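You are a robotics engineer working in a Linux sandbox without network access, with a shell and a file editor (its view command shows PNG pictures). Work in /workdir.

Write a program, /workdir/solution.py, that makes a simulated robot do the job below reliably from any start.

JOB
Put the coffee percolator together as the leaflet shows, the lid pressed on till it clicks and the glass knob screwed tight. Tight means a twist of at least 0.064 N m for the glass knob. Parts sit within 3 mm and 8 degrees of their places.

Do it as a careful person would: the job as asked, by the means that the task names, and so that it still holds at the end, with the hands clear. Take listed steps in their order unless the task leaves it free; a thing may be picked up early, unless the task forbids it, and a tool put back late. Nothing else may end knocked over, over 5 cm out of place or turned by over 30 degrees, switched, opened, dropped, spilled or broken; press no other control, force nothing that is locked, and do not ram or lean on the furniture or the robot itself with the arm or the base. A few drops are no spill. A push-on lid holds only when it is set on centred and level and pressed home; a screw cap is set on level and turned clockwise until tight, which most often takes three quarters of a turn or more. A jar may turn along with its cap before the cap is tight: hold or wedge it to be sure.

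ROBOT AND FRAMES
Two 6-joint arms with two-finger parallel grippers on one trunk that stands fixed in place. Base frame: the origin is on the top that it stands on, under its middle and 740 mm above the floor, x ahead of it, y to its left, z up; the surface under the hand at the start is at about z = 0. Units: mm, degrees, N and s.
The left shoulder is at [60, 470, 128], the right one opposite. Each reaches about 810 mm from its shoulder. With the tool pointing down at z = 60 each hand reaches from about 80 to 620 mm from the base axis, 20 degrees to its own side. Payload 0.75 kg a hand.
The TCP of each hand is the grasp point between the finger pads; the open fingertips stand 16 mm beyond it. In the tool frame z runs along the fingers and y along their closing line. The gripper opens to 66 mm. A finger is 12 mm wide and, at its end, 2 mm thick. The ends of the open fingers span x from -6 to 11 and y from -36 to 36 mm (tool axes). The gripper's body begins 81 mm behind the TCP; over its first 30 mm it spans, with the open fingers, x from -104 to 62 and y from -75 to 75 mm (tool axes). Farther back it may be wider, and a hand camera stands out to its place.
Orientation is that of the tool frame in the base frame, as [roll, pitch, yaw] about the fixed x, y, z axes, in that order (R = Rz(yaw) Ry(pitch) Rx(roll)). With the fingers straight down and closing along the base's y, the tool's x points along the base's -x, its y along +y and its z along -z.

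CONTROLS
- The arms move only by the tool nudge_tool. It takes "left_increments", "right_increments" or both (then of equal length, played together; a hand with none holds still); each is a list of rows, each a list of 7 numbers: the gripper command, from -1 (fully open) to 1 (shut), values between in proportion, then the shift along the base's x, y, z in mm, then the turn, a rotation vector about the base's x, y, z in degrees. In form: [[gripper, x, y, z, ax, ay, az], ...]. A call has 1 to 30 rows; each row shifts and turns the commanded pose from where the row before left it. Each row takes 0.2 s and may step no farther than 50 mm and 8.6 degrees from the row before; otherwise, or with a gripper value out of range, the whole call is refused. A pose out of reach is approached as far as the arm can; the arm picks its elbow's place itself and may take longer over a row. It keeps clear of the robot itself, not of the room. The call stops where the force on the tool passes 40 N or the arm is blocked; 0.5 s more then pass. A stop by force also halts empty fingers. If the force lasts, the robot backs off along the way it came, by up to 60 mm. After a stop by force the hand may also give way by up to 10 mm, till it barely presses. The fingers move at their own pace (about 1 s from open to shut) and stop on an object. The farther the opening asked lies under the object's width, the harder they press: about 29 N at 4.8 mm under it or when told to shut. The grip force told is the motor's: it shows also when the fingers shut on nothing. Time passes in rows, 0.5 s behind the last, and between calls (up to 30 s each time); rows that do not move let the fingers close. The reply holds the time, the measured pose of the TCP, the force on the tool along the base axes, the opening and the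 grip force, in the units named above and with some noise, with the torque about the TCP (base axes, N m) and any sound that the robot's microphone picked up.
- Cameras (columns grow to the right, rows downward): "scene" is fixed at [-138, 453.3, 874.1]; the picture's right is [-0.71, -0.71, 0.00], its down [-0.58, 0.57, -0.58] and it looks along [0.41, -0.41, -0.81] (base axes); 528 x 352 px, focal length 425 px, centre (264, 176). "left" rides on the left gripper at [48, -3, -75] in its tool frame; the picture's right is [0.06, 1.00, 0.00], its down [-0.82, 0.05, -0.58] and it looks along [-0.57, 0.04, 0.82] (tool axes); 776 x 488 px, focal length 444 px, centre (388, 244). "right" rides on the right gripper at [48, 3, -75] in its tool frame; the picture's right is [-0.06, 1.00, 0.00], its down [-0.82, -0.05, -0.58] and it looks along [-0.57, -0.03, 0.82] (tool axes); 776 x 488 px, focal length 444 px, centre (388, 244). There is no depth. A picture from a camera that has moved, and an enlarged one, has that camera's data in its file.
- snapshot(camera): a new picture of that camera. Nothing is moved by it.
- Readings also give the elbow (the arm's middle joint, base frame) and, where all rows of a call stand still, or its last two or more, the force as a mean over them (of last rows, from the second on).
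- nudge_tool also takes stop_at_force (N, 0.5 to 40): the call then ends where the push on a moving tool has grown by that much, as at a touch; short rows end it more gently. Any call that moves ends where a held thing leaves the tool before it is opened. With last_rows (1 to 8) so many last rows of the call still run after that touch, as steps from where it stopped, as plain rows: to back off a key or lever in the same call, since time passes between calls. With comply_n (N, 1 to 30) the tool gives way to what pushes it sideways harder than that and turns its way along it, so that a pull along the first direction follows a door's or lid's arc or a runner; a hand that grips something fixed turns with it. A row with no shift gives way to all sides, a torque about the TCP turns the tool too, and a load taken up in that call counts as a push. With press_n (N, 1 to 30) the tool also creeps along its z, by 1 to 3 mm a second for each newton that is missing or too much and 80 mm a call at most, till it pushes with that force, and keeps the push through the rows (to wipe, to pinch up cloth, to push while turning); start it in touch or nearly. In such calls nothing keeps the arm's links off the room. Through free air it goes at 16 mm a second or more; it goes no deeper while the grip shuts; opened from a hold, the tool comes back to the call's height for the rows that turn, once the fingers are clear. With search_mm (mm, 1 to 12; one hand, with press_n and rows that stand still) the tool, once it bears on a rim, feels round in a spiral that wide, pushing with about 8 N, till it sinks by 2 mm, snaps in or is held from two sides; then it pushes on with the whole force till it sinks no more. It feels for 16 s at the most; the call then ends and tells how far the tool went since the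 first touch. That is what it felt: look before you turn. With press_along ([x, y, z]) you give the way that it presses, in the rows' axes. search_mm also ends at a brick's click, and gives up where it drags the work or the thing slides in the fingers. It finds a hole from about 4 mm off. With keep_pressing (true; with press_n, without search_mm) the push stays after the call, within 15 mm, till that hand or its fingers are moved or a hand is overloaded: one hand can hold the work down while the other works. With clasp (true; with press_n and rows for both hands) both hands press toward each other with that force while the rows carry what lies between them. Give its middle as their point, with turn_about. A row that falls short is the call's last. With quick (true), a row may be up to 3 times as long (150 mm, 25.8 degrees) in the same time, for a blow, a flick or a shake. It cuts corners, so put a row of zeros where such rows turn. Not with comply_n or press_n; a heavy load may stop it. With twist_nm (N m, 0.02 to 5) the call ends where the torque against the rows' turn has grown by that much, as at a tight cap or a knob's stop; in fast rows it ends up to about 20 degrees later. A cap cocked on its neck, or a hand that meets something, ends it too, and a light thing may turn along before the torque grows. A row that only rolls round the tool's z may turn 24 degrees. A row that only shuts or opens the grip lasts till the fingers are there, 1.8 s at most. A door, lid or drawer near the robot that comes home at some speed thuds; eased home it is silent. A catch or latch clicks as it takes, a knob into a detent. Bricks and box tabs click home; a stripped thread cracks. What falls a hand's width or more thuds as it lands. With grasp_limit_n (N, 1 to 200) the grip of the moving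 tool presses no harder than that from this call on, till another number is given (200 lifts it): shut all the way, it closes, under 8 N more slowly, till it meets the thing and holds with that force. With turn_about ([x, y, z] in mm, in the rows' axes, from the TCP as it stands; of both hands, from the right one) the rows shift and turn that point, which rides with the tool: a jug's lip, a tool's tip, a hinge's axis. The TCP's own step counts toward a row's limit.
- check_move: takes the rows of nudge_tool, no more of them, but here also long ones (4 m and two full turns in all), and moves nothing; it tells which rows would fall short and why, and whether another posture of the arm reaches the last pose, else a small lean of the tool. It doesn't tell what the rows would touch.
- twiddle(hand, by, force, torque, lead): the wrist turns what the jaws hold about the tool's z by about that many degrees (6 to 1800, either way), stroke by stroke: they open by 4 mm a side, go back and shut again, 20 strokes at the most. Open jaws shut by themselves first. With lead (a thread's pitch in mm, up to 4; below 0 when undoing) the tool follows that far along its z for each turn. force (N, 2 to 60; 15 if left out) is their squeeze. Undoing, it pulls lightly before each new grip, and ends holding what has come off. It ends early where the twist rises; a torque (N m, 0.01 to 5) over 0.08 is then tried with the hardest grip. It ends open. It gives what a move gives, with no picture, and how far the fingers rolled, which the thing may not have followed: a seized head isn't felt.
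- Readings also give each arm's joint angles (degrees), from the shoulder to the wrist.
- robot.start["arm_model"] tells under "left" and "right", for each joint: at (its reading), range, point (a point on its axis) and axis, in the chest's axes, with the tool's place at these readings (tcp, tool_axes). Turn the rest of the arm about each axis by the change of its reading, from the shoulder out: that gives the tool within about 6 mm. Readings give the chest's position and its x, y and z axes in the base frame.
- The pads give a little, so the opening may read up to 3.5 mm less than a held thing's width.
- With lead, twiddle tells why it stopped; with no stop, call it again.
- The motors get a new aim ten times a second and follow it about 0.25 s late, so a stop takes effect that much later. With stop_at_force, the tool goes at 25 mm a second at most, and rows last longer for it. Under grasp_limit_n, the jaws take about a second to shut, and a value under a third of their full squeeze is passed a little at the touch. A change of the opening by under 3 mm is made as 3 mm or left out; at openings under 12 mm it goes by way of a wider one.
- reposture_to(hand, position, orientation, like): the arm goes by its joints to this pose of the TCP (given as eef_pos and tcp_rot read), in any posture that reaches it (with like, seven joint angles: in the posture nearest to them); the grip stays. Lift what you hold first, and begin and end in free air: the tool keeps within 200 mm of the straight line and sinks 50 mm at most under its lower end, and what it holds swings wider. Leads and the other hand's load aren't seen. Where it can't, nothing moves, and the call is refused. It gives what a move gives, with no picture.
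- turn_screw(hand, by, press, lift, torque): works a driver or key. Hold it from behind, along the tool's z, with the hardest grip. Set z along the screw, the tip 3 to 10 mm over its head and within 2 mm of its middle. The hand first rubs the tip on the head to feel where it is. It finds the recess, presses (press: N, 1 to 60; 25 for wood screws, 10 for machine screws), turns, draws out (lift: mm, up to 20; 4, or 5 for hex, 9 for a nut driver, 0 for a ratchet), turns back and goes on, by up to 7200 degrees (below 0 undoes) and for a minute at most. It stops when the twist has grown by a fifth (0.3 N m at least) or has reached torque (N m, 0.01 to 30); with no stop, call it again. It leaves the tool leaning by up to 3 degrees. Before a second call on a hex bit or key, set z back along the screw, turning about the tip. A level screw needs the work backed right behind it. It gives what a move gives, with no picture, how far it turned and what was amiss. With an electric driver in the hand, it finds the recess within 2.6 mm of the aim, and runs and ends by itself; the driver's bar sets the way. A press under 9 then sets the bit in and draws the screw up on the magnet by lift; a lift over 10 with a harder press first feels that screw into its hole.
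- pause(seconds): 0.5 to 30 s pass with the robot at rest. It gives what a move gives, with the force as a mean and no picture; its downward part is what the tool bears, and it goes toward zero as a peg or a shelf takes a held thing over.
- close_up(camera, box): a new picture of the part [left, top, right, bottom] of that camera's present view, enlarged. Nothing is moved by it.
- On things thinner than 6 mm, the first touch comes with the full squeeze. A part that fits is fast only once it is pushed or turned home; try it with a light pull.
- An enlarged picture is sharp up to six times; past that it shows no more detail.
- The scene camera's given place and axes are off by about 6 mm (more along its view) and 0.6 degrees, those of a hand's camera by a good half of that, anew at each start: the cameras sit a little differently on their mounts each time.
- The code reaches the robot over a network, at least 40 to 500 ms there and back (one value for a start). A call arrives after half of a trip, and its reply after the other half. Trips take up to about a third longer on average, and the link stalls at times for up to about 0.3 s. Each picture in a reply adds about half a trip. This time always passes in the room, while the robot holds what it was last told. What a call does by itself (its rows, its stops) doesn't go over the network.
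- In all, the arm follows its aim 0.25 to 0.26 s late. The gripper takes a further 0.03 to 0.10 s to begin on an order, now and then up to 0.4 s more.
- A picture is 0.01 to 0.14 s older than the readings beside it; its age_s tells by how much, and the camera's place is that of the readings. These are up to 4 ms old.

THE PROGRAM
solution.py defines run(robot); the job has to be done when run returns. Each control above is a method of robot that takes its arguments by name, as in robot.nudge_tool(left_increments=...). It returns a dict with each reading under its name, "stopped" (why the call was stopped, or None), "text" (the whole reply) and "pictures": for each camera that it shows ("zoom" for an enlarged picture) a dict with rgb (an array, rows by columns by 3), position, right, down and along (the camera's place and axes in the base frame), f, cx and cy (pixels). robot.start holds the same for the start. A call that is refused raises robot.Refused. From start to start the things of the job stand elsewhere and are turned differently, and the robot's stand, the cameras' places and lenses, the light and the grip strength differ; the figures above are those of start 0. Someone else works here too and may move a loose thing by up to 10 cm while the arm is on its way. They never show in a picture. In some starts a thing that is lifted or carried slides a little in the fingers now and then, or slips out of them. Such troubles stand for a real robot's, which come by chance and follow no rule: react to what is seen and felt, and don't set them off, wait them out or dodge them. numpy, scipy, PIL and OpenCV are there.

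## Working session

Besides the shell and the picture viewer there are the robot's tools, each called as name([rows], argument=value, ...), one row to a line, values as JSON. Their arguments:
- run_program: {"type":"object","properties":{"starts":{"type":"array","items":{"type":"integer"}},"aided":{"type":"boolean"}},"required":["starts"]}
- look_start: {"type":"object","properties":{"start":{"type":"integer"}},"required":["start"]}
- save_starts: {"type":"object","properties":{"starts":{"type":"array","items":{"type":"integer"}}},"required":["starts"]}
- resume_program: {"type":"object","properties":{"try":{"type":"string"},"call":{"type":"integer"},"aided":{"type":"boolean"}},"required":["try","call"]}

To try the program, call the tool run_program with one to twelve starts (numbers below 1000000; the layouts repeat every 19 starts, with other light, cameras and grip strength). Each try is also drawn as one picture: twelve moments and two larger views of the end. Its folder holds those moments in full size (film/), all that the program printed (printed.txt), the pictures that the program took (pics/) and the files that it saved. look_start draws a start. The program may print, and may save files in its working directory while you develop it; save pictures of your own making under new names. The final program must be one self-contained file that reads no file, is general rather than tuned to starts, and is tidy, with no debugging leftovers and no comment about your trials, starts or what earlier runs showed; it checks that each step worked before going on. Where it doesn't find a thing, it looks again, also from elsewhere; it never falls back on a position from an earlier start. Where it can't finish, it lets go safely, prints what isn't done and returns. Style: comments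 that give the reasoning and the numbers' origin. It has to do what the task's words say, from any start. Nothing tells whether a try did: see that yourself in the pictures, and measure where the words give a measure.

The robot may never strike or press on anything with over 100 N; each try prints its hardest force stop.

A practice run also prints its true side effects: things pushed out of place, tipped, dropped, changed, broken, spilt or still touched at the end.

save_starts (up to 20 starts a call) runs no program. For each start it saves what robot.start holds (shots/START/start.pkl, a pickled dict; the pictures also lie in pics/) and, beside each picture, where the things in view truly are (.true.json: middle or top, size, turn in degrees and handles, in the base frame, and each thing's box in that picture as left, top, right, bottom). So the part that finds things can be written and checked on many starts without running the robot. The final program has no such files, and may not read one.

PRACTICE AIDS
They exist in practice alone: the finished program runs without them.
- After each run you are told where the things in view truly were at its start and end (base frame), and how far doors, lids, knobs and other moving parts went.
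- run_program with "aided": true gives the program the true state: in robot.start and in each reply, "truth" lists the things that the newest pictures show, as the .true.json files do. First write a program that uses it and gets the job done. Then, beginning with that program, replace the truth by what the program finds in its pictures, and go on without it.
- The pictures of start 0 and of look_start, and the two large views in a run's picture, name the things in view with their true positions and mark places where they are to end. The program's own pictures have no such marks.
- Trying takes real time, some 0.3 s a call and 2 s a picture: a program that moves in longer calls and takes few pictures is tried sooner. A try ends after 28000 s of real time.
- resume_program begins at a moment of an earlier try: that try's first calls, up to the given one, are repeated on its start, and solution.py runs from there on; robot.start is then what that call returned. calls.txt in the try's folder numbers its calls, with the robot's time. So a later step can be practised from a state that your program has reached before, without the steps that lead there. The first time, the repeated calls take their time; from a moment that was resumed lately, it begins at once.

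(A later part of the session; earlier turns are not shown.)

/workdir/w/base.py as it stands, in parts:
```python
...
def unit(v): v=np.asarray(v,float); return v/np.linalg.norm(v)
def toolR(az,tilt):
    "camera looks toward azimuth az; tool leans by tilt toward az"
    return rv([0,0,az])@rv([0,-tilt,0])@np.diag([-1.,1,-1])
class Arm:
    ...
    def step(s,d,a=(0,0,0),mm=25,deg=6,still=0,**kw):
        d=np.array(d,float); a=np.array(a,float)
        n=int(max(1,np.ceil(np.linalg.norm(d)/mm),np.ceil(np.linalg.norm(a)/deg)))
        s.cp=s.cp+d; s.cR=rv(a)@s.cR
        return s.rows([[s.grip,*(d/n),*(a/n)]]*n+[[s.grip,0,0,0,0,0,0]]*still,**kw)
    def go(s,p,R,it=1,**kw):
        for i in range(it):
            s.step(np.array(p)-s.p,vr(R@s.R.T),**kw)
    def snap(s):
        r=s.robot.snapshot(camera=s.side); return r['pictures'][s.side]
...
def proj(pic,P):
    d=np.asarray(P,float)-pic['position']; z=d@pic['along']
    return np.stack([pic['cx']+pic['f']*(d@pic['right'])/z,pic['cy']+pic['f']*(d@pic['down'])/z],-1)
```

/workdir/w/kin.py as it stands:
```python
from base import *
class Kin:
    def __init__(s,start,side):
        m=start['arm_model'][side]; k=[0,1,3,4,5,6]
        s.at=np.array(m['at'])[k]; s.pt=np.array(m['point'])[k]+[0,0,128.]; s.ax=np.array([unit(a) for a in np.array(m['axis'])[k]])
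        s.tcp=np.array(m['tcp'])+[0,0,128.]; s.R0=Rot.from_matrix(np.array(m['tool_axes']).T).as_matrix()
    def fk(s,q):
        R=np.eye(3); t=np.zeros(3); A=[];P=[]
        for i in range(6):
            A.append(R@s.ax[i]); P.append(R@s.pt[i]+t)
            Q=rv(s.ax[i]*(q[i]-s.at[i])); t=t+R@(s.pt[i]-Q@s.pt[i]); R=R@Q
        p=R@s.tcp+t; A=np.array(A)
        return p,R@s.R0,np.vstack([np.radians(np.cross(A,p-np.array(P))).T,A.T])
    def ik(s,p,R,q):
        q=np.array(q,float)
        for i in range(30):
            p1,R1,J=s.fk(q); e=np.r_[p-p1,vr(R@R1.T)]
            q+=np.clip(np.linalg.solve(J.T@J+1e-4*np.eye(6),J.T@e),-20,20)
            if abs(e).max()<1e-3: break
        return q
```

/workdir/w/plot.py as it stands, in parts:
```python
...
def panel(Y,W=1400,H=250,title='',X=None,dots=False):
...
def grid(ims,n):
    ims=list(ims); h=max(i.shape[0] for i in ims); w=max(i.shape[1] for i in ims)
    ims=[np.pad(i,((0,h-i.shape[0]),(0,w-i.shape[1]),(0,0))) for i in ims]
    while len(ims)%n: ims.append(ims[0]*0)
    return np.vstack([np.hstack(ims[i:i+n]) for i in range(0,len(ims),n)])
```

View /workdir/w/a.png

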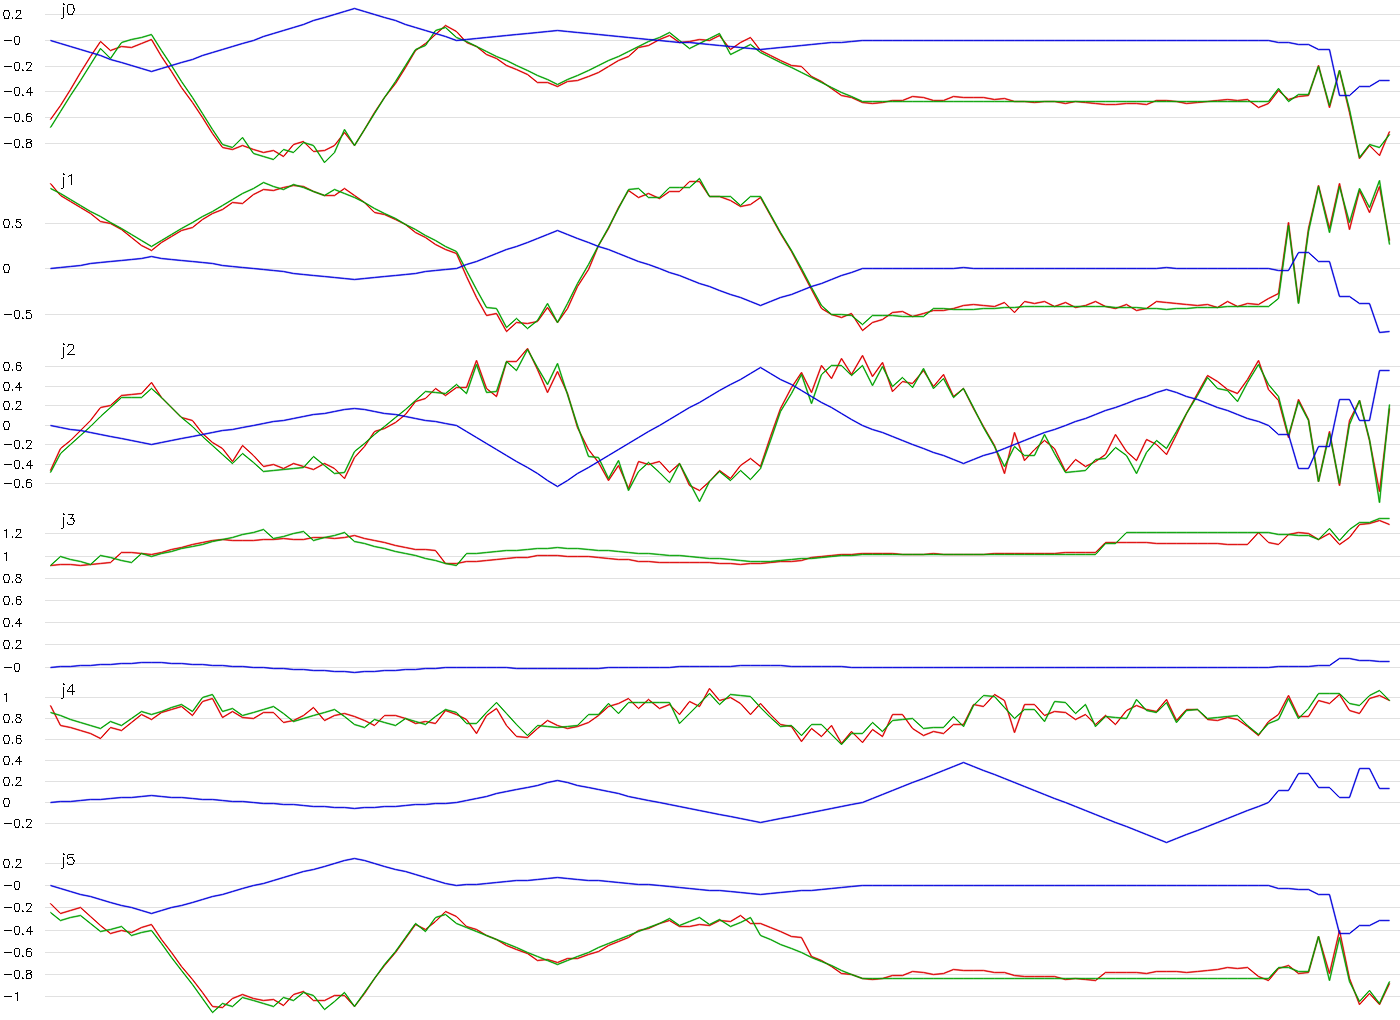

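```bash
cd /workdir; cat > w/fit0.py <<'E'
from kin import *
from scipy.ndimage import gaussian_filter1d
def frame(a):
    u=unit(np.cross(a,[1,0,0] if abs(a[0])<.8 else [0,1,0])); return u,np.cross(a,u)
def ring(c,a,r,z,th):
    u,v=frame(a); return c+z*a+r*(np.cos(th)[:,None]*u+np.sin(th)[:,None]*v)
def profiles(img,P,N,L):
    t=np.arange(-L-3,L+3.01,.5); T=np.c_[-N[:,1],N[:,0]]; acc=0
    for s in (-1,0,1):
        Q=(P+s*T)[:,None]+t[None,:,None]*N[:,None]-.5
        acc=acc+cv2.remap(img,Q[...,0].astype('f4'),Q[...,1].astype('f4'),cv2.INTER_LINEAR,borderMode=cv2.BORDER_REPLICATE)
    return t[6:-6],gaussian_filter1d(acc/3,1.6,axis=1,order=1)[:,6:-6]*2
def fit(pic,rings,c,a,Ls=(12,6,3,2,2),free=(),axis=True,draw=None,n=120):
    """rings: [r,z,weights or None]; free: (ring index, 0 for r / 1 for z)"""
    img=pic['rgb'].astype('f4'); th=np.arange(n)*2*np.pi/n; rings=[list(r) for r in rings]; c=np.array(c,float); a=np.array(a,float)
    def pts(x,d=0):
        u,v=frame(a); a2=unit(a+x[3]*u+x[4]*v); rr=[list(r) for r in rings]
        for k,(i,j) in enumerate(free): rr[i][j]+=x[5+k]
        u2=unit(u-a2*(u@a2)); v2=np.cross(a2,u2)
        return np.vstack([proj(pic,c+x[:3]+r[1]*a2+r[0]*(np.cos(th+d)[:,None]*u2+np.sin(th+d)[:,None]*v2)) for r in rr]),a2,rr
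    m=5+len(free)
    for L in Ls:
        x=np.zeros(m); P=pts(x)[0]; T=pts(x,.01)[0]-P; N=np.c_[T[:,1],-T[:,0]]; N/=np.linalg.norm(N,axis=1)[:,None]
        cen=np.repeat([P[i*n:i*n+n].mean(0) for i in range(len(rings))],n,0); N*=np.sign(((P-cen)*N).sum(1))[:,None]
        J=np.array([((pts(np.eye(m)[k]*1e-4)[0]-P)*N).sum(1)*1e4 for k in range(m)]).T
        t,G=profiles(img,P,N,L); S=np.zeros(G.shape[:2])
        for i,r in enumerate(rings):
            g=G[i*n:i*n+n]; S[i*n:i*n+n]=np.linalg.norm(g,axis=2) if len(r)<3 else g@np.array(r[2],float)
        k=np.clip(S.argmax(1),1,len(t)-2); ii=np.arange(len(P)); s0,s1,s2=S[ii,k-1],S[ii,k],S[ii,k+1]
        off=t[k]+.25*np.clip((s0-s2)/(s0-2*s1+s2-1e-9),-1,1)
        ok=(s1>3)&(s1>=s0)&(s1>=s2)&(P>3).all(1)&(P<np.array(img.shape[1::-1])-3).all(1)
        w=ok*1.; reg=np.diag([1e-3]*3+[1e-3 if axis else 1e9]*2+[1e-3]*len(free))
        for sg in np.geomspace(L,max(.5,L/5),8):
            x=np.linalg.solve(J.T@(J*w[:,None])+reg,J.T@(w*off)); e=off-J@x; w=ok/(1+(e/sg)**2)**2
        _,a,rings=pts(x); c=c+x[:3]
    inl=ok&(abs(e)<1)
    if draw is not None:
        for p,g in zip(pts(np.zeros(m))[0],inl): cv2.circle(draw,(int((p[0]-.5)*16),int((p[1]-.5)*16)),16,(0,255,0) if g else (255,0,0),-1,cv2.LINE_AA,4)
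    return c,a,rings,inl.reshape(-1,n).mean(1),e[inl].std()
E
cat > w/e3.py <<'E'
import sys; sys.path.insert(0,'w')
from fit0 import *
from plot import *
o=[x for x in pickle.load(open('runs/004_start0/exp.pkl','rb')) if x[8] is not None]
B=np.array([-1,0,1.])
pic=o[0][8]
# seed from clicked points on the outer rim
from scipy.optimize import least_squares
px=np.array([[274,170],[450,16],[601,135],[430,295],[330,58],[320,260],[560,240]])
def res(x):
    P=proj(pic,ring(x[:3],unit([x[3],x[4],1]),55,0,np.linspace(0,6.283,2000))); return np.linalg.norm(px[:,None]-P,axis=2).min(1)
x=least_squares(res,[200,15,135,0,0],diff_step=1e-3).x; c=x[:3]; a=unit([x[3],x[4],1]); print(c,a)
rings=[[55,0,-B],[53,0,B]]
d=pic['rgb'].copy(); c,a,rings,fr,sd=fit(pic,rings,c,a,free=[(1,0)],draw=d); print(c,a,rings,fr,sd)
C=[];A=[]
for x in o:
    c,a,_,fr,sd=fit(x[8],rings,c,a,Ls=(10,5,2,2)); C.append(c); A.append(np.degrees(a[:2]))
C=np.array(C);A=np.array(A); p=np.array([x[3] for x in o])
cv2.imwrite('w/a.png',np.vstack([panel(C-C[0],H=300,title='apparent pot pos'),panel(A-A[0],H=200,title='apparent axis'),panel(p-p[0],H=200,title='p')]))
print(C[0],A[0])
E
python3 w/e3.py
```

```text
[197.24  27.09 137.09] [ 0.   -0.04  1.  ]
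[196.9   27.26 137.16] [-0.03 -0.02  1.  ] [[55, 0, array([ 1., -0., -1.])], [np.float64(52.70464174170154), 0, array([-1.,  0.,  1.])]] [0.87 0.9 ] 0.34262762423760385
[196.9   27.26 137.16] [-1.8  -1.17]
```

View /workdir/w/a.png

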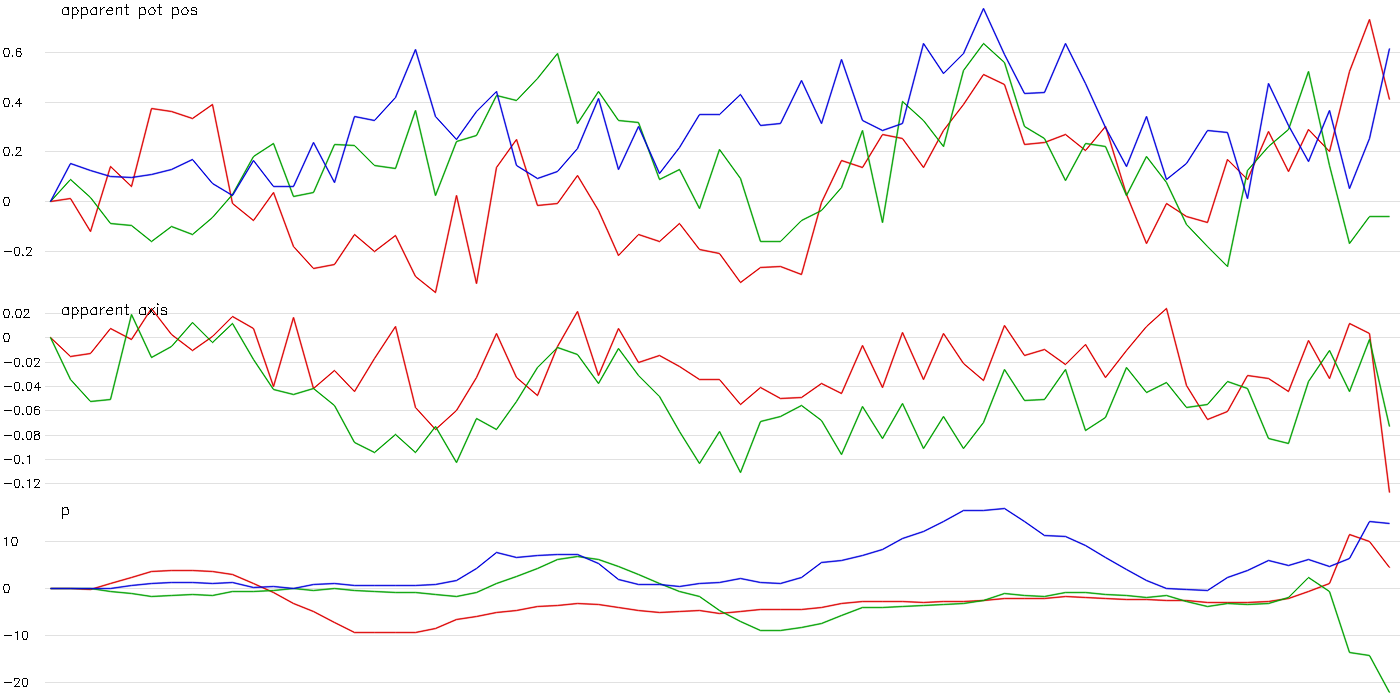

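```bash
cd /workdir; cat >> w/fit0.py <<'E'
def votes(pic,rings,c,half,res,dzs,top=3):
    img=cv2.GaussianBlur(pic['rgb'].astype('f4'),(0,0),max(.5,.5*res*pic['f']/np.linalg.norm(c-pic['position'])))
    R=max(r[0] for r in rings); m=int((half+R)/res)+3; g=np.arange(-m,m+1)*res; out=[]
    for dz in dzs:
        acc=0
        for r in rings:
            X,Y=np.meshgrid(c[0]+g,c[1]+g); P=proj(pic,np.dstack([X,Y,X*0+c[2]+dz+r[1]])).astype('f4')-.5
            o=cv2.remap(img,P[...,0],P[...,1],cv2.INTER_LINEAR,borderMode=cv2.BORDER_REPLICATE)
            gx=cv2.Sobel(o,-1,1,0)/8; gy=cv2.Sobel(o,-1,0,1)/8
            xx,yy,xy=(gx*gx).sum(2),(gy*gy).sum(2),(gx*gy).sum(2); n=xx+yy+25
            k=int(r[0]/res)+3; u,v=np.meshgrid(*[np.arange(-k,k+1)]*2); w=np.exp(-.5*(np.hypot(u,v)-r[0]/res)**2); w/=w.sum(); t=2*np.arctan2(v,u)
            acc=acc+cv2.filter2D((xx-yy)/n,-1,w*np.cos(t))+cv2.filter2D(2*xy/n,-1,w*np.sin(t))
        acc[(abs(X-c[0])>half)|(abs(Y-c[1])>half)]=0
        i=np.unravel_index(acc.argmax(),acc.shape); out.append((acc[i]/len(rings),np.array([X[i],Y[i],c[2]+dz])))
    return sorted(out,key=lambda x:-x[0])[:top]
E
cat > w/e4.py <<'E'
import sys; sys.path.insert(0,'w')
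from fit0 import *
from plot import *
o={x[0]:x for x in pickle.load(open('runs/003_start0/survey.pkl','rb'))}
M={'spreader':([[47,7],[4.6,19],[8.5,19]],[300,289,5]),'filter':([[38.5,2],[11,16],[7.5,16]],[184,244,5]),'lid':([[58,10],[16,32],[12,32]],[307,-220,5]),
'basket':([[44,42],[41.5,42],[4.7,38]],[169,-176,5]),'pot':([[55,135],[52.7,135],[26,3]],[200,15,0]),'knob':([[18,10],[11.5,10]],[174,-338,0])}
ims=[]
for nm in ['spreader','spreader2','filter','lid','lid2','basket','basket2','pot','knob']:
    rings,c=M[nm.strip('2')]; pic=o[nm][2]; d=pic['rgb'].copy()
    s,c=votes(pic,rings[:1],np.array(c,float),25,1.,np.arange(-16,17,2))[0]
    c,a,rr,fr,sd=fit(pic,rings[:1],c,[0,0,1.],Ls=(10,6,3,2),draw=d)
    for k in range(1,len(rings)):
        best=None
        for dr in np.arange(-2,2.1,.25):
          for dz in np.arange(-6,6.1,.5):
            P=proj(pic,ring(c,a,rings[k][0]+dr,rings[k][1]+dz,np.arange(60)*np.pi/30)); T=np.roll(P,1,0)-np.roll(P,-1,0); N=np.c_[T[:,1],-T[:,0]]; N/=np.linalg.norm(N,axis=1)[:,None]
            t,G=profiles(pic['rgb'].astype('f4'),P,N,1); sc=np.minimum(np.linalg.norm(G,axis=2).max(1),20).mean()
            if best is None or sc>best[0]: best=(sc,[rings[k][0]+dr,rings[k][1]+dz])
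        rr.append(best[1])
    c,a,rr,fr,sd=fit(pic,rr,c,a,Ls=(3,2,2),free=[(i,j) for i in range(1,len(rr)) for j in (0,1)],draw=d)
    print(nm,c,np.degrees(a[:2]),np.array(rr).tolist().__repr__() and np.array(rr).ravel(),fr,round(sd,2))
    ims.append(cv2.resize(d[::-1,::-1,::-1],None,fx=.66,fy=.66,interpolation=cv2.INTER_AREA))
cv2.imwrite('w/a.png',grid(ims,3))
E
python3 w/e4.py
```

```text
spreader [303.48 284.7    0.16] [-0.02 -0.08] [47.    7.    4.48 18.9   9.02 18.86] [0.93 1.   0.9 ] 0.2
spreader2 [305.32 283.84   5.35] [-1.47 -1.53] [47.    7.    4.45 19.02  6.88 18.02] [0.99 1.   0.48] 0.19
filter [185.81 237.98  -0.01] [-0.14  0.08] [38.5   2.   10.97 15.98  7.41 16.04] [1.   0.91 1.  ] 0.12
lid [ 308.47 -215.2     7.13] [-2.16 -0.6 ] [58.   10.   18.01 31.59 13.33 31.63] [0.98 1.   1.  ] 0.13
lid2 [ 293.82 -220.5    18.43] [-1.28 -2.44] [58.   10.   14.75 27.57 14.76 27.56] [0.47 0.58 0.57] 0.38
basket [ 168.43 -168.94    2.48] [-0.81 -0.72] [44.   42.   41.83 44.6   4.5  43.19] [0.48 0.65 1.  ] 0.35
basket2 [ 172.16 -162.63    5.86] [-2.72 -0.89] [44.   42.   44.   42.    2.37 36.72] [0.73 0.73 0.85] 0.45
pot [200.49  30.12  -0.27] [-1.42  1.29] [ 55.   135.    55.   135.    28.39   9.9 ] [0.76 0.76 0.44] 0.4
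knob [ 174.6  -333.77    1.02] [-1.92 -0.59] [18.   10.   12.73  6.  ] [0.93 0.99] 0.27
```

View /workdir/w/a.png

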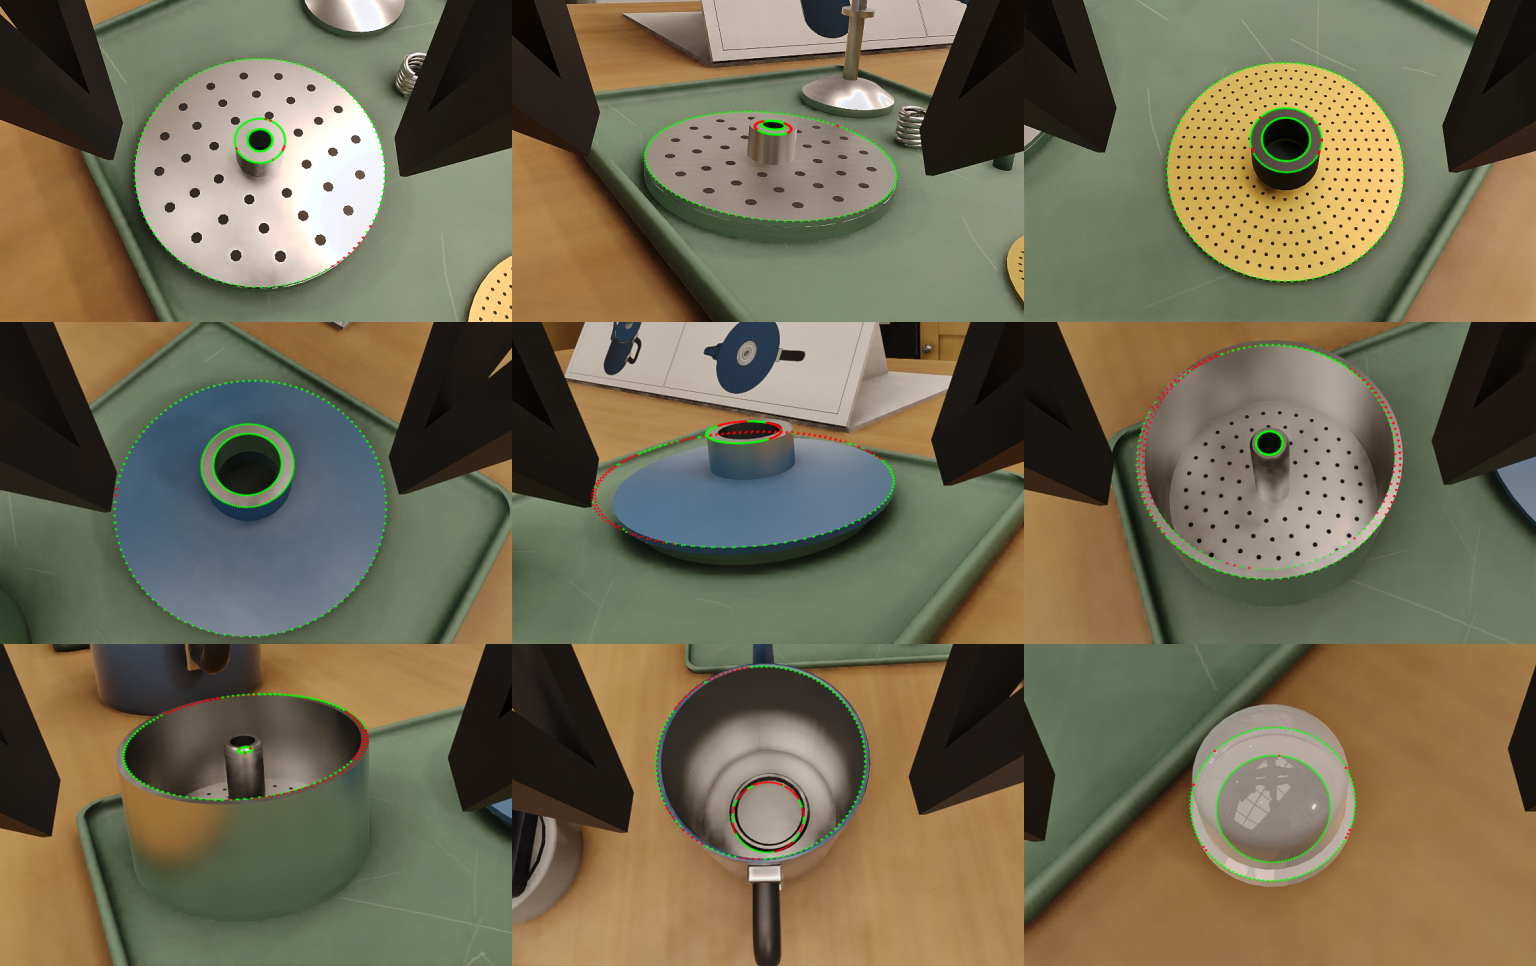

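```bash
cd /workdir; cat w/base.py > solution.py; cat >> solution.py <<'E'
def run(robot):
    arms={'left':Arm(robot,'left'),'right':Arm(robot,'right')}
    T={t['name']:t for t in robot.start['truth']}
    c=np.array(T['percolator pot']['centre']); c[2]=0
    out=[]
    arms['left'].go([260,330,260],toolR(-35,0))
    for side,tilts in (('right',(0,15)),('left',(20,))):
        A=arms[side]; sh=np.array([60,470 if side=='left' else -470,0]); d=c-sh; az=np.degrees(np.arctan2(d[1],d[0]))
        ex=unit(d); ey=np.cross([0,0,1],ex); ez=np.array([0,0,1.])
        for tilt in tilts:
            R=toolR(az,tilt); p0=c+ez*190-ex*(25+tilt)
            A.go(p0+ez*30,R)
            for o in [(0,0,0),(0,-30,0),(0,-60,0),(0,-30,0),(0,0,0),(0,30,0),(0,60,0),(0,30,0),(0,0,0),(-40,0,0),(0,0,0),(20,0,0),(0,0,0),(0,0,30),(0,0,0),(0,0,-25),(0,0,0)]:
                A.go(p0+o[0]*ex+o[1]*ey+o[2]*ez,R,still=1)
                out.append((side,tilt,o,A.p.copy(),A.R.copy(),A.q.copy(),A.snap()))
        A.step([0,0,40]); A.go([260,330*np.sign(sh[1]),260],toolR(-35*np.sign(sh[1]),0))
        for g in (-1,-.5,0,.5,.75,1):
            A.grip=g; A.step([0,0,0],still=3); out.append((side,'grip',A.w,A.p.copy(),A.R.copy(),A.q.copy(),A.snap()))
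    pickle.dump((c,out),open('exp.pkl','wb'))
E
```

```text
(no output)
```

run_program(starts=[2,3,13], aided=true)

```text
start 2: the program ran to its end; ended at 110 s after 134 calls; force stops 0; side effects: none; picture: runs/005_start2/film.png
truly, at the start (base frame, mm): percolator pot middle [274.0, -51.0, 68.0], turned 32.0 degrees; pump stem middle [393.0, 167.0, 73.0], turned -95.0 degrees; coil spring middle [250.0, 171.0, 13.0], turned -47.0 degrees; coffee basket middle [187.0, -266.0, 26.0], turned -82.0 degrees; mesh filter middle [240.0, 262.0, 13.0], turned -95.0 degrees; water spreader middle [350.0, 259.0, 15.0], turned -95.0 degrees; percolator lid middle [325.0, -278.0, 21.0], turned -82.0 degrees; glass knob middle [220.0, -345.0, 21.0], turned -148.0 degrees; pump tray middle [312.0, 224.0, 7.0], turned -95.0 degrees; percolator leaflet middle [577.0, -54.0, 133.0], turned -87.0 degrees; basket tray middle [264.0, -287.0, 6.0], turned -82.0 degrees
truly, at the end (base frame, mm): percolator pot middle [274.0, -51.0, 68.0], turned 32.0 degrees; pump stem middle [393.0, 167.0, 73.0], turned -95.0 degrees; coil spring middle [250.0, 171.0, 13.0], turned -47.0 degrees; coffee basket middle [187.0, -266.0, 26.0], turned -82.0 degrees; mesh filter middle [240.0, 262.0, 13.0], turned -95.0 degrees; water spreader middle [350.0, 259.0, 15.0], turned -95.0 degrees; percolator lid middle [325.0, -278.0, 21.0], turned -82.0 degrees; glass knob middle [220.0, -345.0, 21.0], turned -148.0 degrees; basket tray middle [264.0, -287.0, 6.0], turned -82.0 degrees; pump tray middle [312.0, 224.0, 7.0], turned -95.0 degrees

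start 3: the program ran to its end; ended at 112 s after 134 calls; force stops 0; side effects: none; picture: runs/005_start3/film.png
truly, at the start (base frame, mm): percolator pot middle [189.0, 12.0, 68.0], turned 23.0 degrees; pump stem middle [278.0, 207.0, 73.0], turned -90.0 degrees; coil spring middle [132.0, 195.0, 13.0], turned 25.0 degrees; coffee basket middle [98.0, -175.0, 26.0], turned -94.0 degrees; mesh filter middle [115.0, 267.0, 13.0], turned 171.0 degrees; water spreader middle [228.0, 295.0, 15.0], turned -90.0 degrees; percolator lid middle [228.0, -180.0, 21.0], turned -80.0 degrees; glass knob middle [154.0, -333.0, 16.0], turned 143.0 degrees; percolator leaflet middle [465.0, 143.0, 133.0], turned -87.0 degrees; pump tray middle [193.0, 257.0, 7.0], turned -90.0 degrees; basket tray middle [169.0, -212.0, 6.0], turned -94.0 degrees
truly, at the end (base frame, mm): percolator pot middle [189.0, 12.0, 68.0], turned 23.0 degrees; pump stem middle [278.0, 207.0, 73.0], turned -90.0 degrees; coil spring middle [132.0, 195.0, 13.0], turned 25.0 degrees; coffee basket middle [98.0, -175.0, 26.0], turned -94.0 degrees; mesh filter middle [115.0, 267.0, 13.0], turned 171.0 degrees; water spreader middle [228.0, 295.0, 15.0], turned -90.0 degrees; percolator lid middle [228.0, -180.0, 21.0], turned -80.0 degrees; glass knob middle [154.0, -333.0, 16.0], turned 143.0 degrees; pump tray middle [193.0, 257.0, 7.0], turned -90.0 degrees; basket tray middle [169.0, -212.0, 6.0], turned -94.0 degrees; percolator leaflet middle [465.0, 143.0, 133.0], turned -87.0 degrees

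start 13: the program ran to its end; ended at 109 s after 134 calls; force stops 0; side effects: none; picture: runs/005_start13/film.png
truly, at the start (base frame, mm): percolator pot middle [230.0, 22.0, 68.0], turned 26.0 degrees; pump stem middle [330.0, 190.0, 73.0], turned -90.0 degrees; coil spring middle [208.0, 198.0, 13.0], turned -76.0 degrees; coffee basket middle [160.0, -223.0, 26.0], turned 93.0 degrees; mesh filter middle [170.0, 272.0, 13.0], turned -90.0 degrees; water spreader middle [280.0, 278.0, 15.0], turned -90.0 degrees; percolator lid middle [306.0, -226.0, 21.0], turned -103.0 degrees; glass knob middle [283.0, -335.0, 18.0], turned -166.0 degrees; pump tray middle [245.0, 240.0, 7.0], turned -90.0 degrees; percolator leaflet middle [531.0, 76.0, 133.0], turned -86.0 degrees; basket tray middle [245.0, -213.0, 6.0], turned -103.0 degrees
truly, at the end (base frame, mm): percolator pot middle [230.0, 22.0, 68.0], turned 26.0 degrees; pump stem middle [330.0, 190.0, 73.0], turned -90.0 degrees; coil spring middle [208.0, 198.0, 13.0], turned -76.0 degrees; coffee basket middle [160.0, -223.0, 26.0], turned 93.0 degrees; mesh filter middle [170.0, 272.0, 13.0], turned -90.0 degrees; water spreader middle [280.0, 278.0, 15.0], turned -90.0 degrees; percolator lid middle [306.0, -226.0, 21.0], turned -103.0 degrees; glass knob middle [283.0, -335.0, 18.0], turned -166.0 degrees; pump tray middle [245.0, 240.0, 7.0], turned -90.0 degrees; basket tray middle [245.0, -213.0, 6.0], turned -103.0 degrees; percolator leaflet middle [531.0, 76.0, 133.0], turned -86.0 degrees
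STOP stopped in row 3 (right hand): the arm was blocked; the commanded pose is now the measured one
STOP stopped in row 3 (right hand): the arm was blocked; the commanded pose is now the measured one
STOP stopped in row 4 (right hand): the arm was blocked; the commanded pose is now the measured one
```

```bash
cd /workdir; cat > w/fit1.py <<'E'
from fit0 import *
def rfit(pic,rings,c,a,Ls=(12,4,2),free=(),sa=5.,draw=None,n=90,thr=2.5,tries=1500,full=False):
    """rings: (r,z[,weights[,arc]])"""
    img=pic['rgb'].astype('f4'); rings=[list(r) for r in rings]; c=np.array(c,float); a=np.array(a,float); a0=a.copy()
    rng=np.random.default_rng(0); th=np.arange(n)*2*np.pi/n; m=5+len(free)
    def pts(x,d=0):
        u=unit(np.cross(a,np.cross(pic['position']-c,a))); v=np.cross(a,u); a2=unit(a+np.radians(x[3])*u+np.radians(x[4])*v); rr=[list(r) for r in rings]
        for k,(i,j) in enumerate(free): rr[i][j]+=x[5+k]
        u2=unit(u-a2*(u@a2)); v2=np.cross(a2,u2)
        return np.vstack([proj(pic,c+x[:3]+r[1]*a2+r[0]*(np.cos(th+d)[:,None]*u2+np.sin(th+d)[:,None]*v2)) for r in rr]),a2,rr,u,v
    vis=np.concatenate([np.ones(n,bool) if len(r)<4 else np.cos(th)*r[3][0]>=r[3][1] for r in rings])
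    for L in Ls:
        x=np.zeros(m); P,_,_,u,v=pts(x); T=pts(x,.01)[0]-P; N=np.c_[T[:,1],-T[:,0]]; N/=np.linalg.norm(N,axis=1)[:,None]
        cen=np.repeat([P[i*n:i*n+n].mean(0) for i in range(len(rings))],n,0); N*=np.sign(((P-cen)*N).sum(1))[:,None]
        J=np.array([((pts(np.eye(m)[k]*1e-4)[0]-P)*N).sum(1)*1e4 for k in range(m)]).T
        t,G=profiles(img,P,N,L+1); S=np.zeros(G.shape[:2])
        for i,r in enumerate(rings):
            g=G[i*n:i*n+n]; S[i*n:i*n+n]=np.linalg.norm(g,axis=2) if len(r)<3 or r[2] is None else g@np.array(r[2],float)
        ok=vis&(P>3).all(1)&(P<np.array(img.shape[1::-1])-3).all(1)
        s0,s1,s2=S[:,:-2],S[:,1:-1],S[:,2:]; pk=np.where((s1>s0)&(s1>=s2)&(s1>thr)&ok[:,None],s1,0)
        off=t[1:-1]+.25*(s0-s2)/np.minimum(s0-2*s1+s2,-1e-6)
        k=np.argsort(-pk,1)[:,:3]; pk=np.take_along_axis(pk,k,1); off=np.where(pk>0,np.take_along_axis(off,k,1),1e3); W=np.sqrt(np.minimum(pk/12,1))
        reg=np.diag([1/400]*3+[1/sa**2]*2+[1/25]*len(free))*.25; x0=np.zeros(m); x0[3:5]=np.degrees([a0@u,a0@v])
        if L>2:
            pr=W.ravel()**2; pick=rng.choice(pr.size,(tries,m),p=pr/pr.sum()); Jp=J[pick//3]; op=off.ravel()[pick]
            X=np.linalg.solve(Jp.transpose(0,2,1)@Jp+reg,((Jp*op[...,None]).sum(1)+reg@x0)[...,None])[...,0]
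            E=(X@J.T).astype('f4')[...,None]-off.astype('f4'); sc=(W*np.maximum(0,1-(E/1.5)**2)).max(2).sum(1); x=X[sc.argmax()]
        ii=np.arange(len(P))
        for sg in (2,1.5,1.2,1,1,1):
            E=off-(J@x)[:,None]; k=abs(E).argmin(1); e=E[ii,k]; w=W[ii,k]*np.maximum(0,1-(e/sg/1.5)**2)**2
            H=J.T@(J*w[:,None])+reg; x=np.linalg.solve(H,J.T@(w*off[ii,k])+reg@x0)
        _,a,rings,_,_=pts(x); c=c+x[:3]
    inl=abs(e)<1
    if draw is not None:
        for p,g in zip(pts(np.zeros(m))[0][ok],inl[ok]): cv2.circle(draw,(int((p[0]-.5)*16),int((p[1]-.5)*16)),16,(0,255,0) if g else (255,0,0),-1,cv2.LINE_AA,4)
    if full: return c,a,rings,(P+N*off[ii,k][:,None])[inl],(ii//n)[inl]
    return c,a,rings,inl.reshape(-1,n).sum(1)/np.maximum(1,ok.reshape(-1,n).sum(1)),e[inl].std()
B=np.array([-1,0,1.])
E
cat > w/e5.py <<'E'
import sys; sys.path.insert(0,'w')
from fit1 import *
from plot import *
rings=[[55,0,-B],[52.7,0,B]]
ALL={}
for st in (2,3,13):
    c0,o=pickle.load(open(f'runs/005_start{st}/exp.pkl','rb')); last=None; ALL[st]=[]
    for side,tilt,off,p,R,q,pic in o:
        if tilt=='grip': continue
        if (side,tilt)!=last:
            c=votes(pic,rings,c0+[0,0,135],40,1.5,np.arange(-20,21,4))[0][1]; a=np.array([0,0,1.])
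            c,a,_,fr,sd=rfit(pic,rings,c,a,Ls=(25,12,4,2)); cb=c.copy(); ab=a.copy(); last=(side,tilt)
            print(st,side,tilt,c-c0-[0,0,135],np.degrees(a[:2]),fr,q)
        c,a,_,fr,sd=rfit(pic,rings,cb,ab,Ls=(20,4,2)); ALL[st].append((side,p,R,q,pic['position'],c,a,fr))
        if st==3 or off==(0,0,0): print('    ',str(off).ljust(12),(c-cb)@toolR(np.degrees(np.arctan2(R[1,1],R[0,1]))-90,0)*[-1,1,-1],np.degrees(a-ab)[:2],fr)
pickle.dump(ALL,open('w/cal.pkl','wb'))
E
time python3 w/e5.py
```

```text
2 right 0 [-3.68  1.81  2.48] [-2.74 -0.83] [0.84 0.86] [63.2 16.7  0.  74.8 -0.1 88.5 -0.2]
     (0, 0, 0)    [-0.  0.  0.] [-0.  0.] [0.84 0.86]
     (0, 0, 0)    [ 0.19  0.47 -0.36] [0.02 0.03] [0.85 0.87]
     (0, 0, 0)    [ 0.01  0.32 -0.55] [0.04 0.01] [0.86 0.89]
     (0, 0, 0)    [-0.07 -0.18 -0.08] [0.06 0.  ] [0.88 0.89]
     (0, 0, 0)    [-0.18  0.76 -0.46] [0.02 0.09] [0.82 0.84]
     (0, 0, 0)    [ 0.01  0.11 -0.17] [0.07 0.  ] [0.89 0.9 ]
     (0, 0, 0)    [-0.31 -0.34 -0.3 ] [0.01 0.01] [0.86 0.89]
2 right 15 [-4.28  1.52  4.36] [-1.74 -1.59] [0.9  0.91] [63.   3.9  0.  93.7  0.  67.2 -0.3]
     (0, 0, 0)    [-0. -0.  0.] [-0.  0.] [0.9  0.91]
     (0, 0, 0)    [ 0.18  0.23 -0.32] [-0.06  0.03] [0.89 0.9 ]
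     (0, 0, 0)    [ 0.13  0.23 -0.16] [-0.01  0.01] [0.92 0.91]
     (0, 0, 0)    [ 0.27 -0.31 -0.08] [-0.07  0.04] [0.88 0.89]
     (0, 0, 0)    [-0.17  0.52 -0.27] [-0.05  0.01] [0.9  0.91]
     (0, 0, 0)    [0.29 0.12 0.5 ] [0.05 0.  ] [0.92 0.92]
     (0, 0, 0)    [-0.21 -0.23 -0.36] [-0.11  0.04] [0.87 0.86]
2 left 20 [-5.85 -0.56  7.55] [2.74 0.95] [0.83 0.92] [67.7 18.3  0.  73.8  0.1 66.9 -0.4]
     (0, 0, 0)    [-0.  0. -0.] [ 0. -0.] [0.83 0.92]
     (0, 0, 0)    [ 0.15  0.76 -0.08] [-0.03  0.06] [0.83 0.86]
     (0, 0, 0)    [ 0.06  0.32 -0.  ] [-0.  0.] [0.8  0.89]
     (0, 0, 0)    [-0.02  0.5  -0.09] [-0.03  0.  ] [0.81 0.87]
     (0, 0, 0)    [ 0.59  0.72 -0.02] [-0.01  0.  ] [0.81 0.84]
     (0, 0, 0)    [-0.07  0.36 -0.08] [-0.02 -0.  ] [0.82 0.9 ]
     (0, 0, 0)    [ 0.02  0.56 -0.08] [-0.02  0.01] [0.84 0.88]
3 right 0 [ -6.3  -22.1    7.26] [4.89 1.33] [0.84 0.85] [74.9 22.8  0.  65.4  0.2 91.5 -0.1]
     (0, 0, 0)    [-0. -0.  0.] [ 0.01 -0.  ] [0.84 0.85]
     (0, -30, 0)  [1.06 0.37 1.69] [ 0.07 -0.03] [0.82 0.83]
     (0, -60, 0)  [2.09 0.33 4.7 ] [-0.06 -0.26] [0.63 0.66]
     (0, -30, 0)  [1.12 0.41 2.54] [ 0.07 -0.04] [0.79 0.8 ]
     (0, 0, 0)    [-0.18  0.15  0.32] [-0.04 -0.  ] [0.84 0.88]
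     (0, 30, 0)   [-1.06 -0.07 -1.84] [-0.15  0.38] [0.86 0.85]
     (0, 60, 0)   [-2.24 -0.48 -3.35] [-0.23  0.34] [0.72 0.76]
     (0, 30, 0)   [-0.88 -0.59 -2.11] [-0.14  0.43] [0.85 0.83]
     (0, 0, 0)    [ 0.23 -0.37  0.65] [-0.02  0.08] [0.83 0.85]
     (-40, 0, 0)  [-0.6   0.07 -1.82] [-0.12  0.04] [0.86 0.87]
     (0, 0, 0)    [-0.07  0.15 -0.1 ] [-0.02  0.13] [0.82 0.87]
     (20, 0, 0)   [-0.22  0.    1.35] [-0.11 -0.6 ] [0.92 0.94]
     (0, 0, 0)    [ 0.59 -0.6   0.18] [-0.05  0.04] [0.81 0.81]
     (0, 0, 30)   [-1.43  1.65  1.07] [ 0.01 -0.03] [0.92 0.94]
     (0, 0, 0)    [-0.28  0.28 -0.03] [-0.01 -0.12] [0.87 0.92]
     (0, 0, -25)  [ 1.2  -1.8  -0.46] [-0.06  0.25] [0.72 0.76]
     (0, 0, 0)    [ 0.27 -0.04  0.14] [-0.03  0.19] [0.81 0.81]
3 right 15 [ -5.35 -22.98   2.78] [4.91 1.45] [0.88 0.91] [74.8  9.2  0.  86.8  0.  68.9 -0.1]
     (0, 0, 0)    [ 0.  0. -0.] [0. 0.] [0.88 0.91]
     (0, -30, 0)  [1.1  0.59 2.05] [ 0.14 -0.21] [0.75 0.84]
     (0, -60, 0)  [2.33 0.88 5.15] [-0.06 -0.85] [0.65 0.64]
     (0, -30, 0)  [1.65 0.54 2.87] [ 0.  -0.3] [0.78 0.8 ]
     (0, 0, 0)    [ 0.12 -0.14  0.01] [0.02 0.01] [0.85 0.91]
     (0, 30, 0)   [-1.52 -0.35 -2.12] [-0.17  0.05] [0.84 0.83]
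     (0, 60, 0)   [-3.32 -0.74 -4.22] [-0.33  0.42] [0.72 0.77]
     (0, 30, 0)   [-1.99 -0.21 -2.28] [-0.1   0.11] [0.85 0.85]
     (0, 0, 0)    [-0.12  0.1   0.23] [-0.03 -0.02] [0.89 0.89]
     (-40, 0, 0)  [-0.64 -0.7  -2.2 ] [-0.13 -0.26] [0.83 0.88]
     (0, 0, 0)    [-0.06  0.23 -0.13] [-0.    0.01] [0.87 0.93]
     (20, 0, 0)   [0.28 0.33 1.18] [ 0.06 -0.16] [0.89 0.95]
     (0, 0, 0)    [ 0.42 -0.3   0.19] [ 0.02 -0.02] [0.86 0.89]
     (0, 0, 30)   [-1.49  2.43  0.91] [ 0.11 -0.09] [0.95 0.98]
     (0, 0, 0)    [-0.51  0.38  0.15] [ 0.05 -0.11] [0.87 0.92]
     (0, 0, -25)  [ 0.77 -1.54 -0.66] [-0.19 -0.06] [0.66 0.8 ]
     (0, 0, 0)    [ 0.04 -0.1   0.15] [-0.05  0.03] [0.8  0.86]
3 left 20 [-3.65 -7.17  3.62] [-3.28 -0.24] [0.9  0.96] [74.2  1.5  0.  97.   0.1 60.6 -0.6]
     (0, 0, 0)    [-0. -0.  0.] [ 0. -0.] [0.9  0.96]
     (0, -30, 0)  [ 1.34 -1.07  2.53] [-0.16  0.29] [0.84 0.74]
     (0, -60, 0)  [ 2.76 -2.12  4.63] [-0.22  0.55] [0.78 0.73]
     (0, -30, 0)  [ 1.57 -1.56  2.96] [-0.25  0.36] [0.84 0.71]
     (0, 0, 0)    [ 0.02 -0.16 -0.11] [-0.09  0.03] [0.92 0.91]
     (0, 30, 0)   [-1.61  0.47 -2.36] [ 0.03 -0.31] [0.82 0.87]
     (0, 60, 0)   [-3.18  0.95 -4.52] [ 0.16 -0.58] [0.78 0.79]
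     (0, 30, 0)   [-1.69  0.85 -2.65] [ 0.04 -0.34] [0.82 0.88]
     (0, 0, 0)    [ 0.08 -0.01  0.11] [-0.04  0.05] [0.87 0.94]
     (-40, 0, 0)  [-0.73 -1.03  0.42] [-0.13  0.09] [0.96 0.81]
     (0, 0, 0)    [-0.25 -0.34  0.07] [-0.09  0.11] [0.89 0.88]
     (20, 0, 0)   [ 0.15  0.19 -0.17] [0.   0.01] [0.83 0.9 ]
     (0, 0, 0)    [ 0.19 -0.37 -0.2 ] [-0.06  0.08] [0.84 0.84]
     (0, 0, 30)   [0.31 2.25 0.5 ] [-0.07  0.07] [0.93 1.  ]
     (0, 0, 0)    [0.13 0.11 0.34] [-0.09  0.02] [0.92 0.96]
     (0, 0, -25)  [-0.33 -2.41 -0.26] [-0.08  0.13] [0.72 0.7 ]
     (0, 0, 0)    [-0.26 -0.71 -0.16] [-0.11  0.06] [0.86 0.84]
13 right 0 [-4.88 -1.72  5.59] [-0.78 -0.45] [0.95 0.97] [ 70.1  50.5   0.    8.2   1.5 126.7   1.9]
     (0, 0, 0)    [0.   0.   0.01] [0.   0.01] [0.95 0.96]
     (0, 0, 0)    [ 0.76 -0.58 -0.36] [-0.07  0.13] [0.85 0.86]
     (0, 0, 0)    [-0.34  0.63 -0.38] [ 0.16 -0.17] [0.93 0.94]
     (0, 0, 0)    [-1.21 -0.25 -0.81] [ 0.05 -0.15] [0.88 0.89]
     (0, 0, 0)    [-1.79 -0.03 -1.2 ] [ 0.   -0.08] [0.81 0.85]
     (0, 0, 0)    [-1.79  0.05 -0.88] [ 0.06 -0.17] [0.8 0.9]
     (0, 0, 0)    [-1.66 -0.4  -0.9 ] [ 0.06 -0.15] [0.9  0.89]
13 right 15 [-6.04 -5.03  4.57] [-0.43 -0.86] [0.9  0.91] [70.9 14.   0.  80.4 -0.2 70.8  0. ]
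     (0, 0, 0)    [ 0. -0. -0.] [-0. -0.] [0.9  0.91]
     (0, 0, 0)    [ 0.15  0.1  -0.18] [ 0.04 -0.03] [0.9 0.9]
     (0, 0, 0)    [ 0.29  0.21 -0.31] [ 0.04 -0.04] [0.83 0.92]
     (0, 0, 0)    [ 0.04  0.03 -0.07] [ 0.   -0.05] [0.91 0.91]
     (0, 0, 0)    [ 0.08  0.23 -0.65] [-0.    0.02] [0.8  0.88]
     (0, 0, 0)    [ 0.09  0.11 -0.23] [0.08 0.06] [0.87 0.93]
     (0, 0, 0)    [ 0.11 -0.03 -0.24] [-0.02 -0.03] [0.9 0.9]
13 left 20 [-10.79  -7.55   3.34] [-1.12  2.08] [0.78 0.89] [69.2  2.1  0.  96.3 -0.1 60.6 -0.2]
     (0, 0, 0)    [-0. -0.  0.] [0. 0.] [0.78 0.89]
     (0, 0, 0)    [-0.48  0.45  0.11] [ 0.   -0.09] [0.71 0.87]
     (0, 0, 0)    [-0.43 -0.06 -0.11] [ 0.01 -0.04] [0.72 0.87]
     (0, 0, 0)    [-0.37  0.22  0.07] [-0.08  0.01] [0.74 0.84]
     (0, 0, 0)    [-0.56 -0.06 -0.05] [-0.06 -0.01] [0.73 0.84]
     (0, 0, 0)    [-0.02 -0.1   0.02] [-0.05  0.03] [0.78 0.9 ]
     (0, 0, 0)    [-0.72  0.11  0.18] [-0.07 -0.08] [0.72 0.82]
real	0m7.989s
user	0m14.845s
sys	0m0.632s
```

```bash
cd /workdir; cat > w/e6.py <<'E'
import sys; sys.path.insert(0,'w')
from fit1 import *
from plot import *
c0,o=pickle.load(open('runs/005_start2/exp.pkl','rb'))
ims=[]
for side,tilt,w,p,R,q,pic in o:
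    if tilt=='grip':
        print(side,w,(pic['position']-p)@R,pic['right']@R,pic['along']@R,pic['f'])
        if side=='left': ims.append((255*(pic['rgb'][...,::-1]/255)**.55).astype('u1'))
cv2.imwrite('w/a.png',grid([ims[0],ims[2],ims[4],ims[5]],2))
for i in range(0,20,3):
    s=pickle.load(open(f'shots/{i}/start.pkl','rb'))
    for side in ('left','right'):
        pic=s['pictures'][side]; R=Rot.from_euler('xyz',s[side+'_tcp_rot'],degrees=True).as_matrix()
        print(side[0],(pic['position']-s[side+'_eef_pos'])@R,pic['along']@R,pic['f'],pic['rgb'].shape,end=' ')
    print()
E
python3 w/e6.py
```

```text
right 66.1 [ 47.62   2.35 -74.66] [-0.06  1.   -0.  ] [-0.57 -0.03  0.82] 443.8
right 50.0 [ 47.58   2.73 -74.8 ] [-0.06  1.   -0.  ] [-0.57 -0.03  0.82] 443.8
right 32.9 [ 47.39   2.69 -74.64] [-0.06  1.   -0.  ] [-0.57 -0.03  0.82] 443.8
right 16.9 [ 47.64   2.76 -74.63] [-0.06  1.    0.  ] [-0.57 -0.04  0.82] 443.8
right 7.9 [ 47.52   2.9  -74.51] [-0.06  1.    0.  ] [-0.57 -0.04  0.82] 443.8
right 0.0 [ 47.25   2.66 -74.6 ] [-0.06  1.   -0.  ] [-0.57 -0.03  0.82] 443.8
left 66.1 [ 47.97  -2.96 -75.09] [ 0.06  1.   -0.  ] [-0.57  0.03  0.82] 443.8
left 50.0 [ 47.97  -2.96 -75.29] [ 0.06  1.   -0.  ] [-0.57  0.03  0.82] 443.8
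left 32.9 [ 48.02  -2.88 -75.29] [ 0.06  1.   -0.  ] [-0.57  0.03  0.82] 443.8
left 16.9 [ 48.02  -2.88 -75.29] [ 0.06  1.   -0.  ] [-0.57  0.03  0.82] 443.8
left 7.9 [ 48.02  -2.88 -75.29] [ 0.06  1.   -0.  ] [-0.57  0.03  0.82] 443.8
left 0.0 [ 48.02  -2.88 -75.29] [ 0.06  1.   -0.  ] [-0.57  0.03  0.82] 443.8
l [ 47.98  -3.13 -75.14] [-0.57  0.04  0.82] 443.8 (488, 776, 3) r [ 47.57   2.56 -74.59] [-0.57 -0.03  0.82] 443.8 (488, 776, 3) 
l [ 47.95  -2.73 -75.28] [-0.57  0.04  0.82] 443.8 (488, 776, 3) r [ 47.57   2.53 -74.59] [-0.57 -0.03  0.82] 443.8 (488, 776, 3) 
l [ 47.75  -2.86 -75.08] [-0.57  0.04  0.82] 443.8 (488, 776, 3) r [ 47.58   2.44 -74.79] [-0.57 -0.03  0.82] 443.8 (488, 776, 3) 
l [ 47.94  -2.69 -74.99] [-0.57  0.03  0.82] 443.8 (488, 776, 3) r [ 46.49   2.83 -72.82] [-0.57 -0.03  0.82] 443.8 (488, 776, 3) 
l [ 47.75  -3.12 -74.88] [-0.57  0.03  0.82] 443.8 (488, 776, 3) r [ 47.87   2.91 -74.8 ] [-0.57 -0.04  0.82] 443.8 (488, 776, 3) 
l [ 47.97  -3.13 -75.32] [-0.57  0.03  0.82] 443.8 (488, 776, 3) r [ 47.41   2.42 -74.49] [-0.57 -0.03  0.82] 443.8 (488, 776, 3) 
l [ 47.83  -3.03 -75.3 ] [-0.57  0.04  0.82] 443.8 (488, 776, 3) r [ 47.38   2.81 -74.39] [-0.57 -0.03  0.82] 443.8 (488, 776, 3) 
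```

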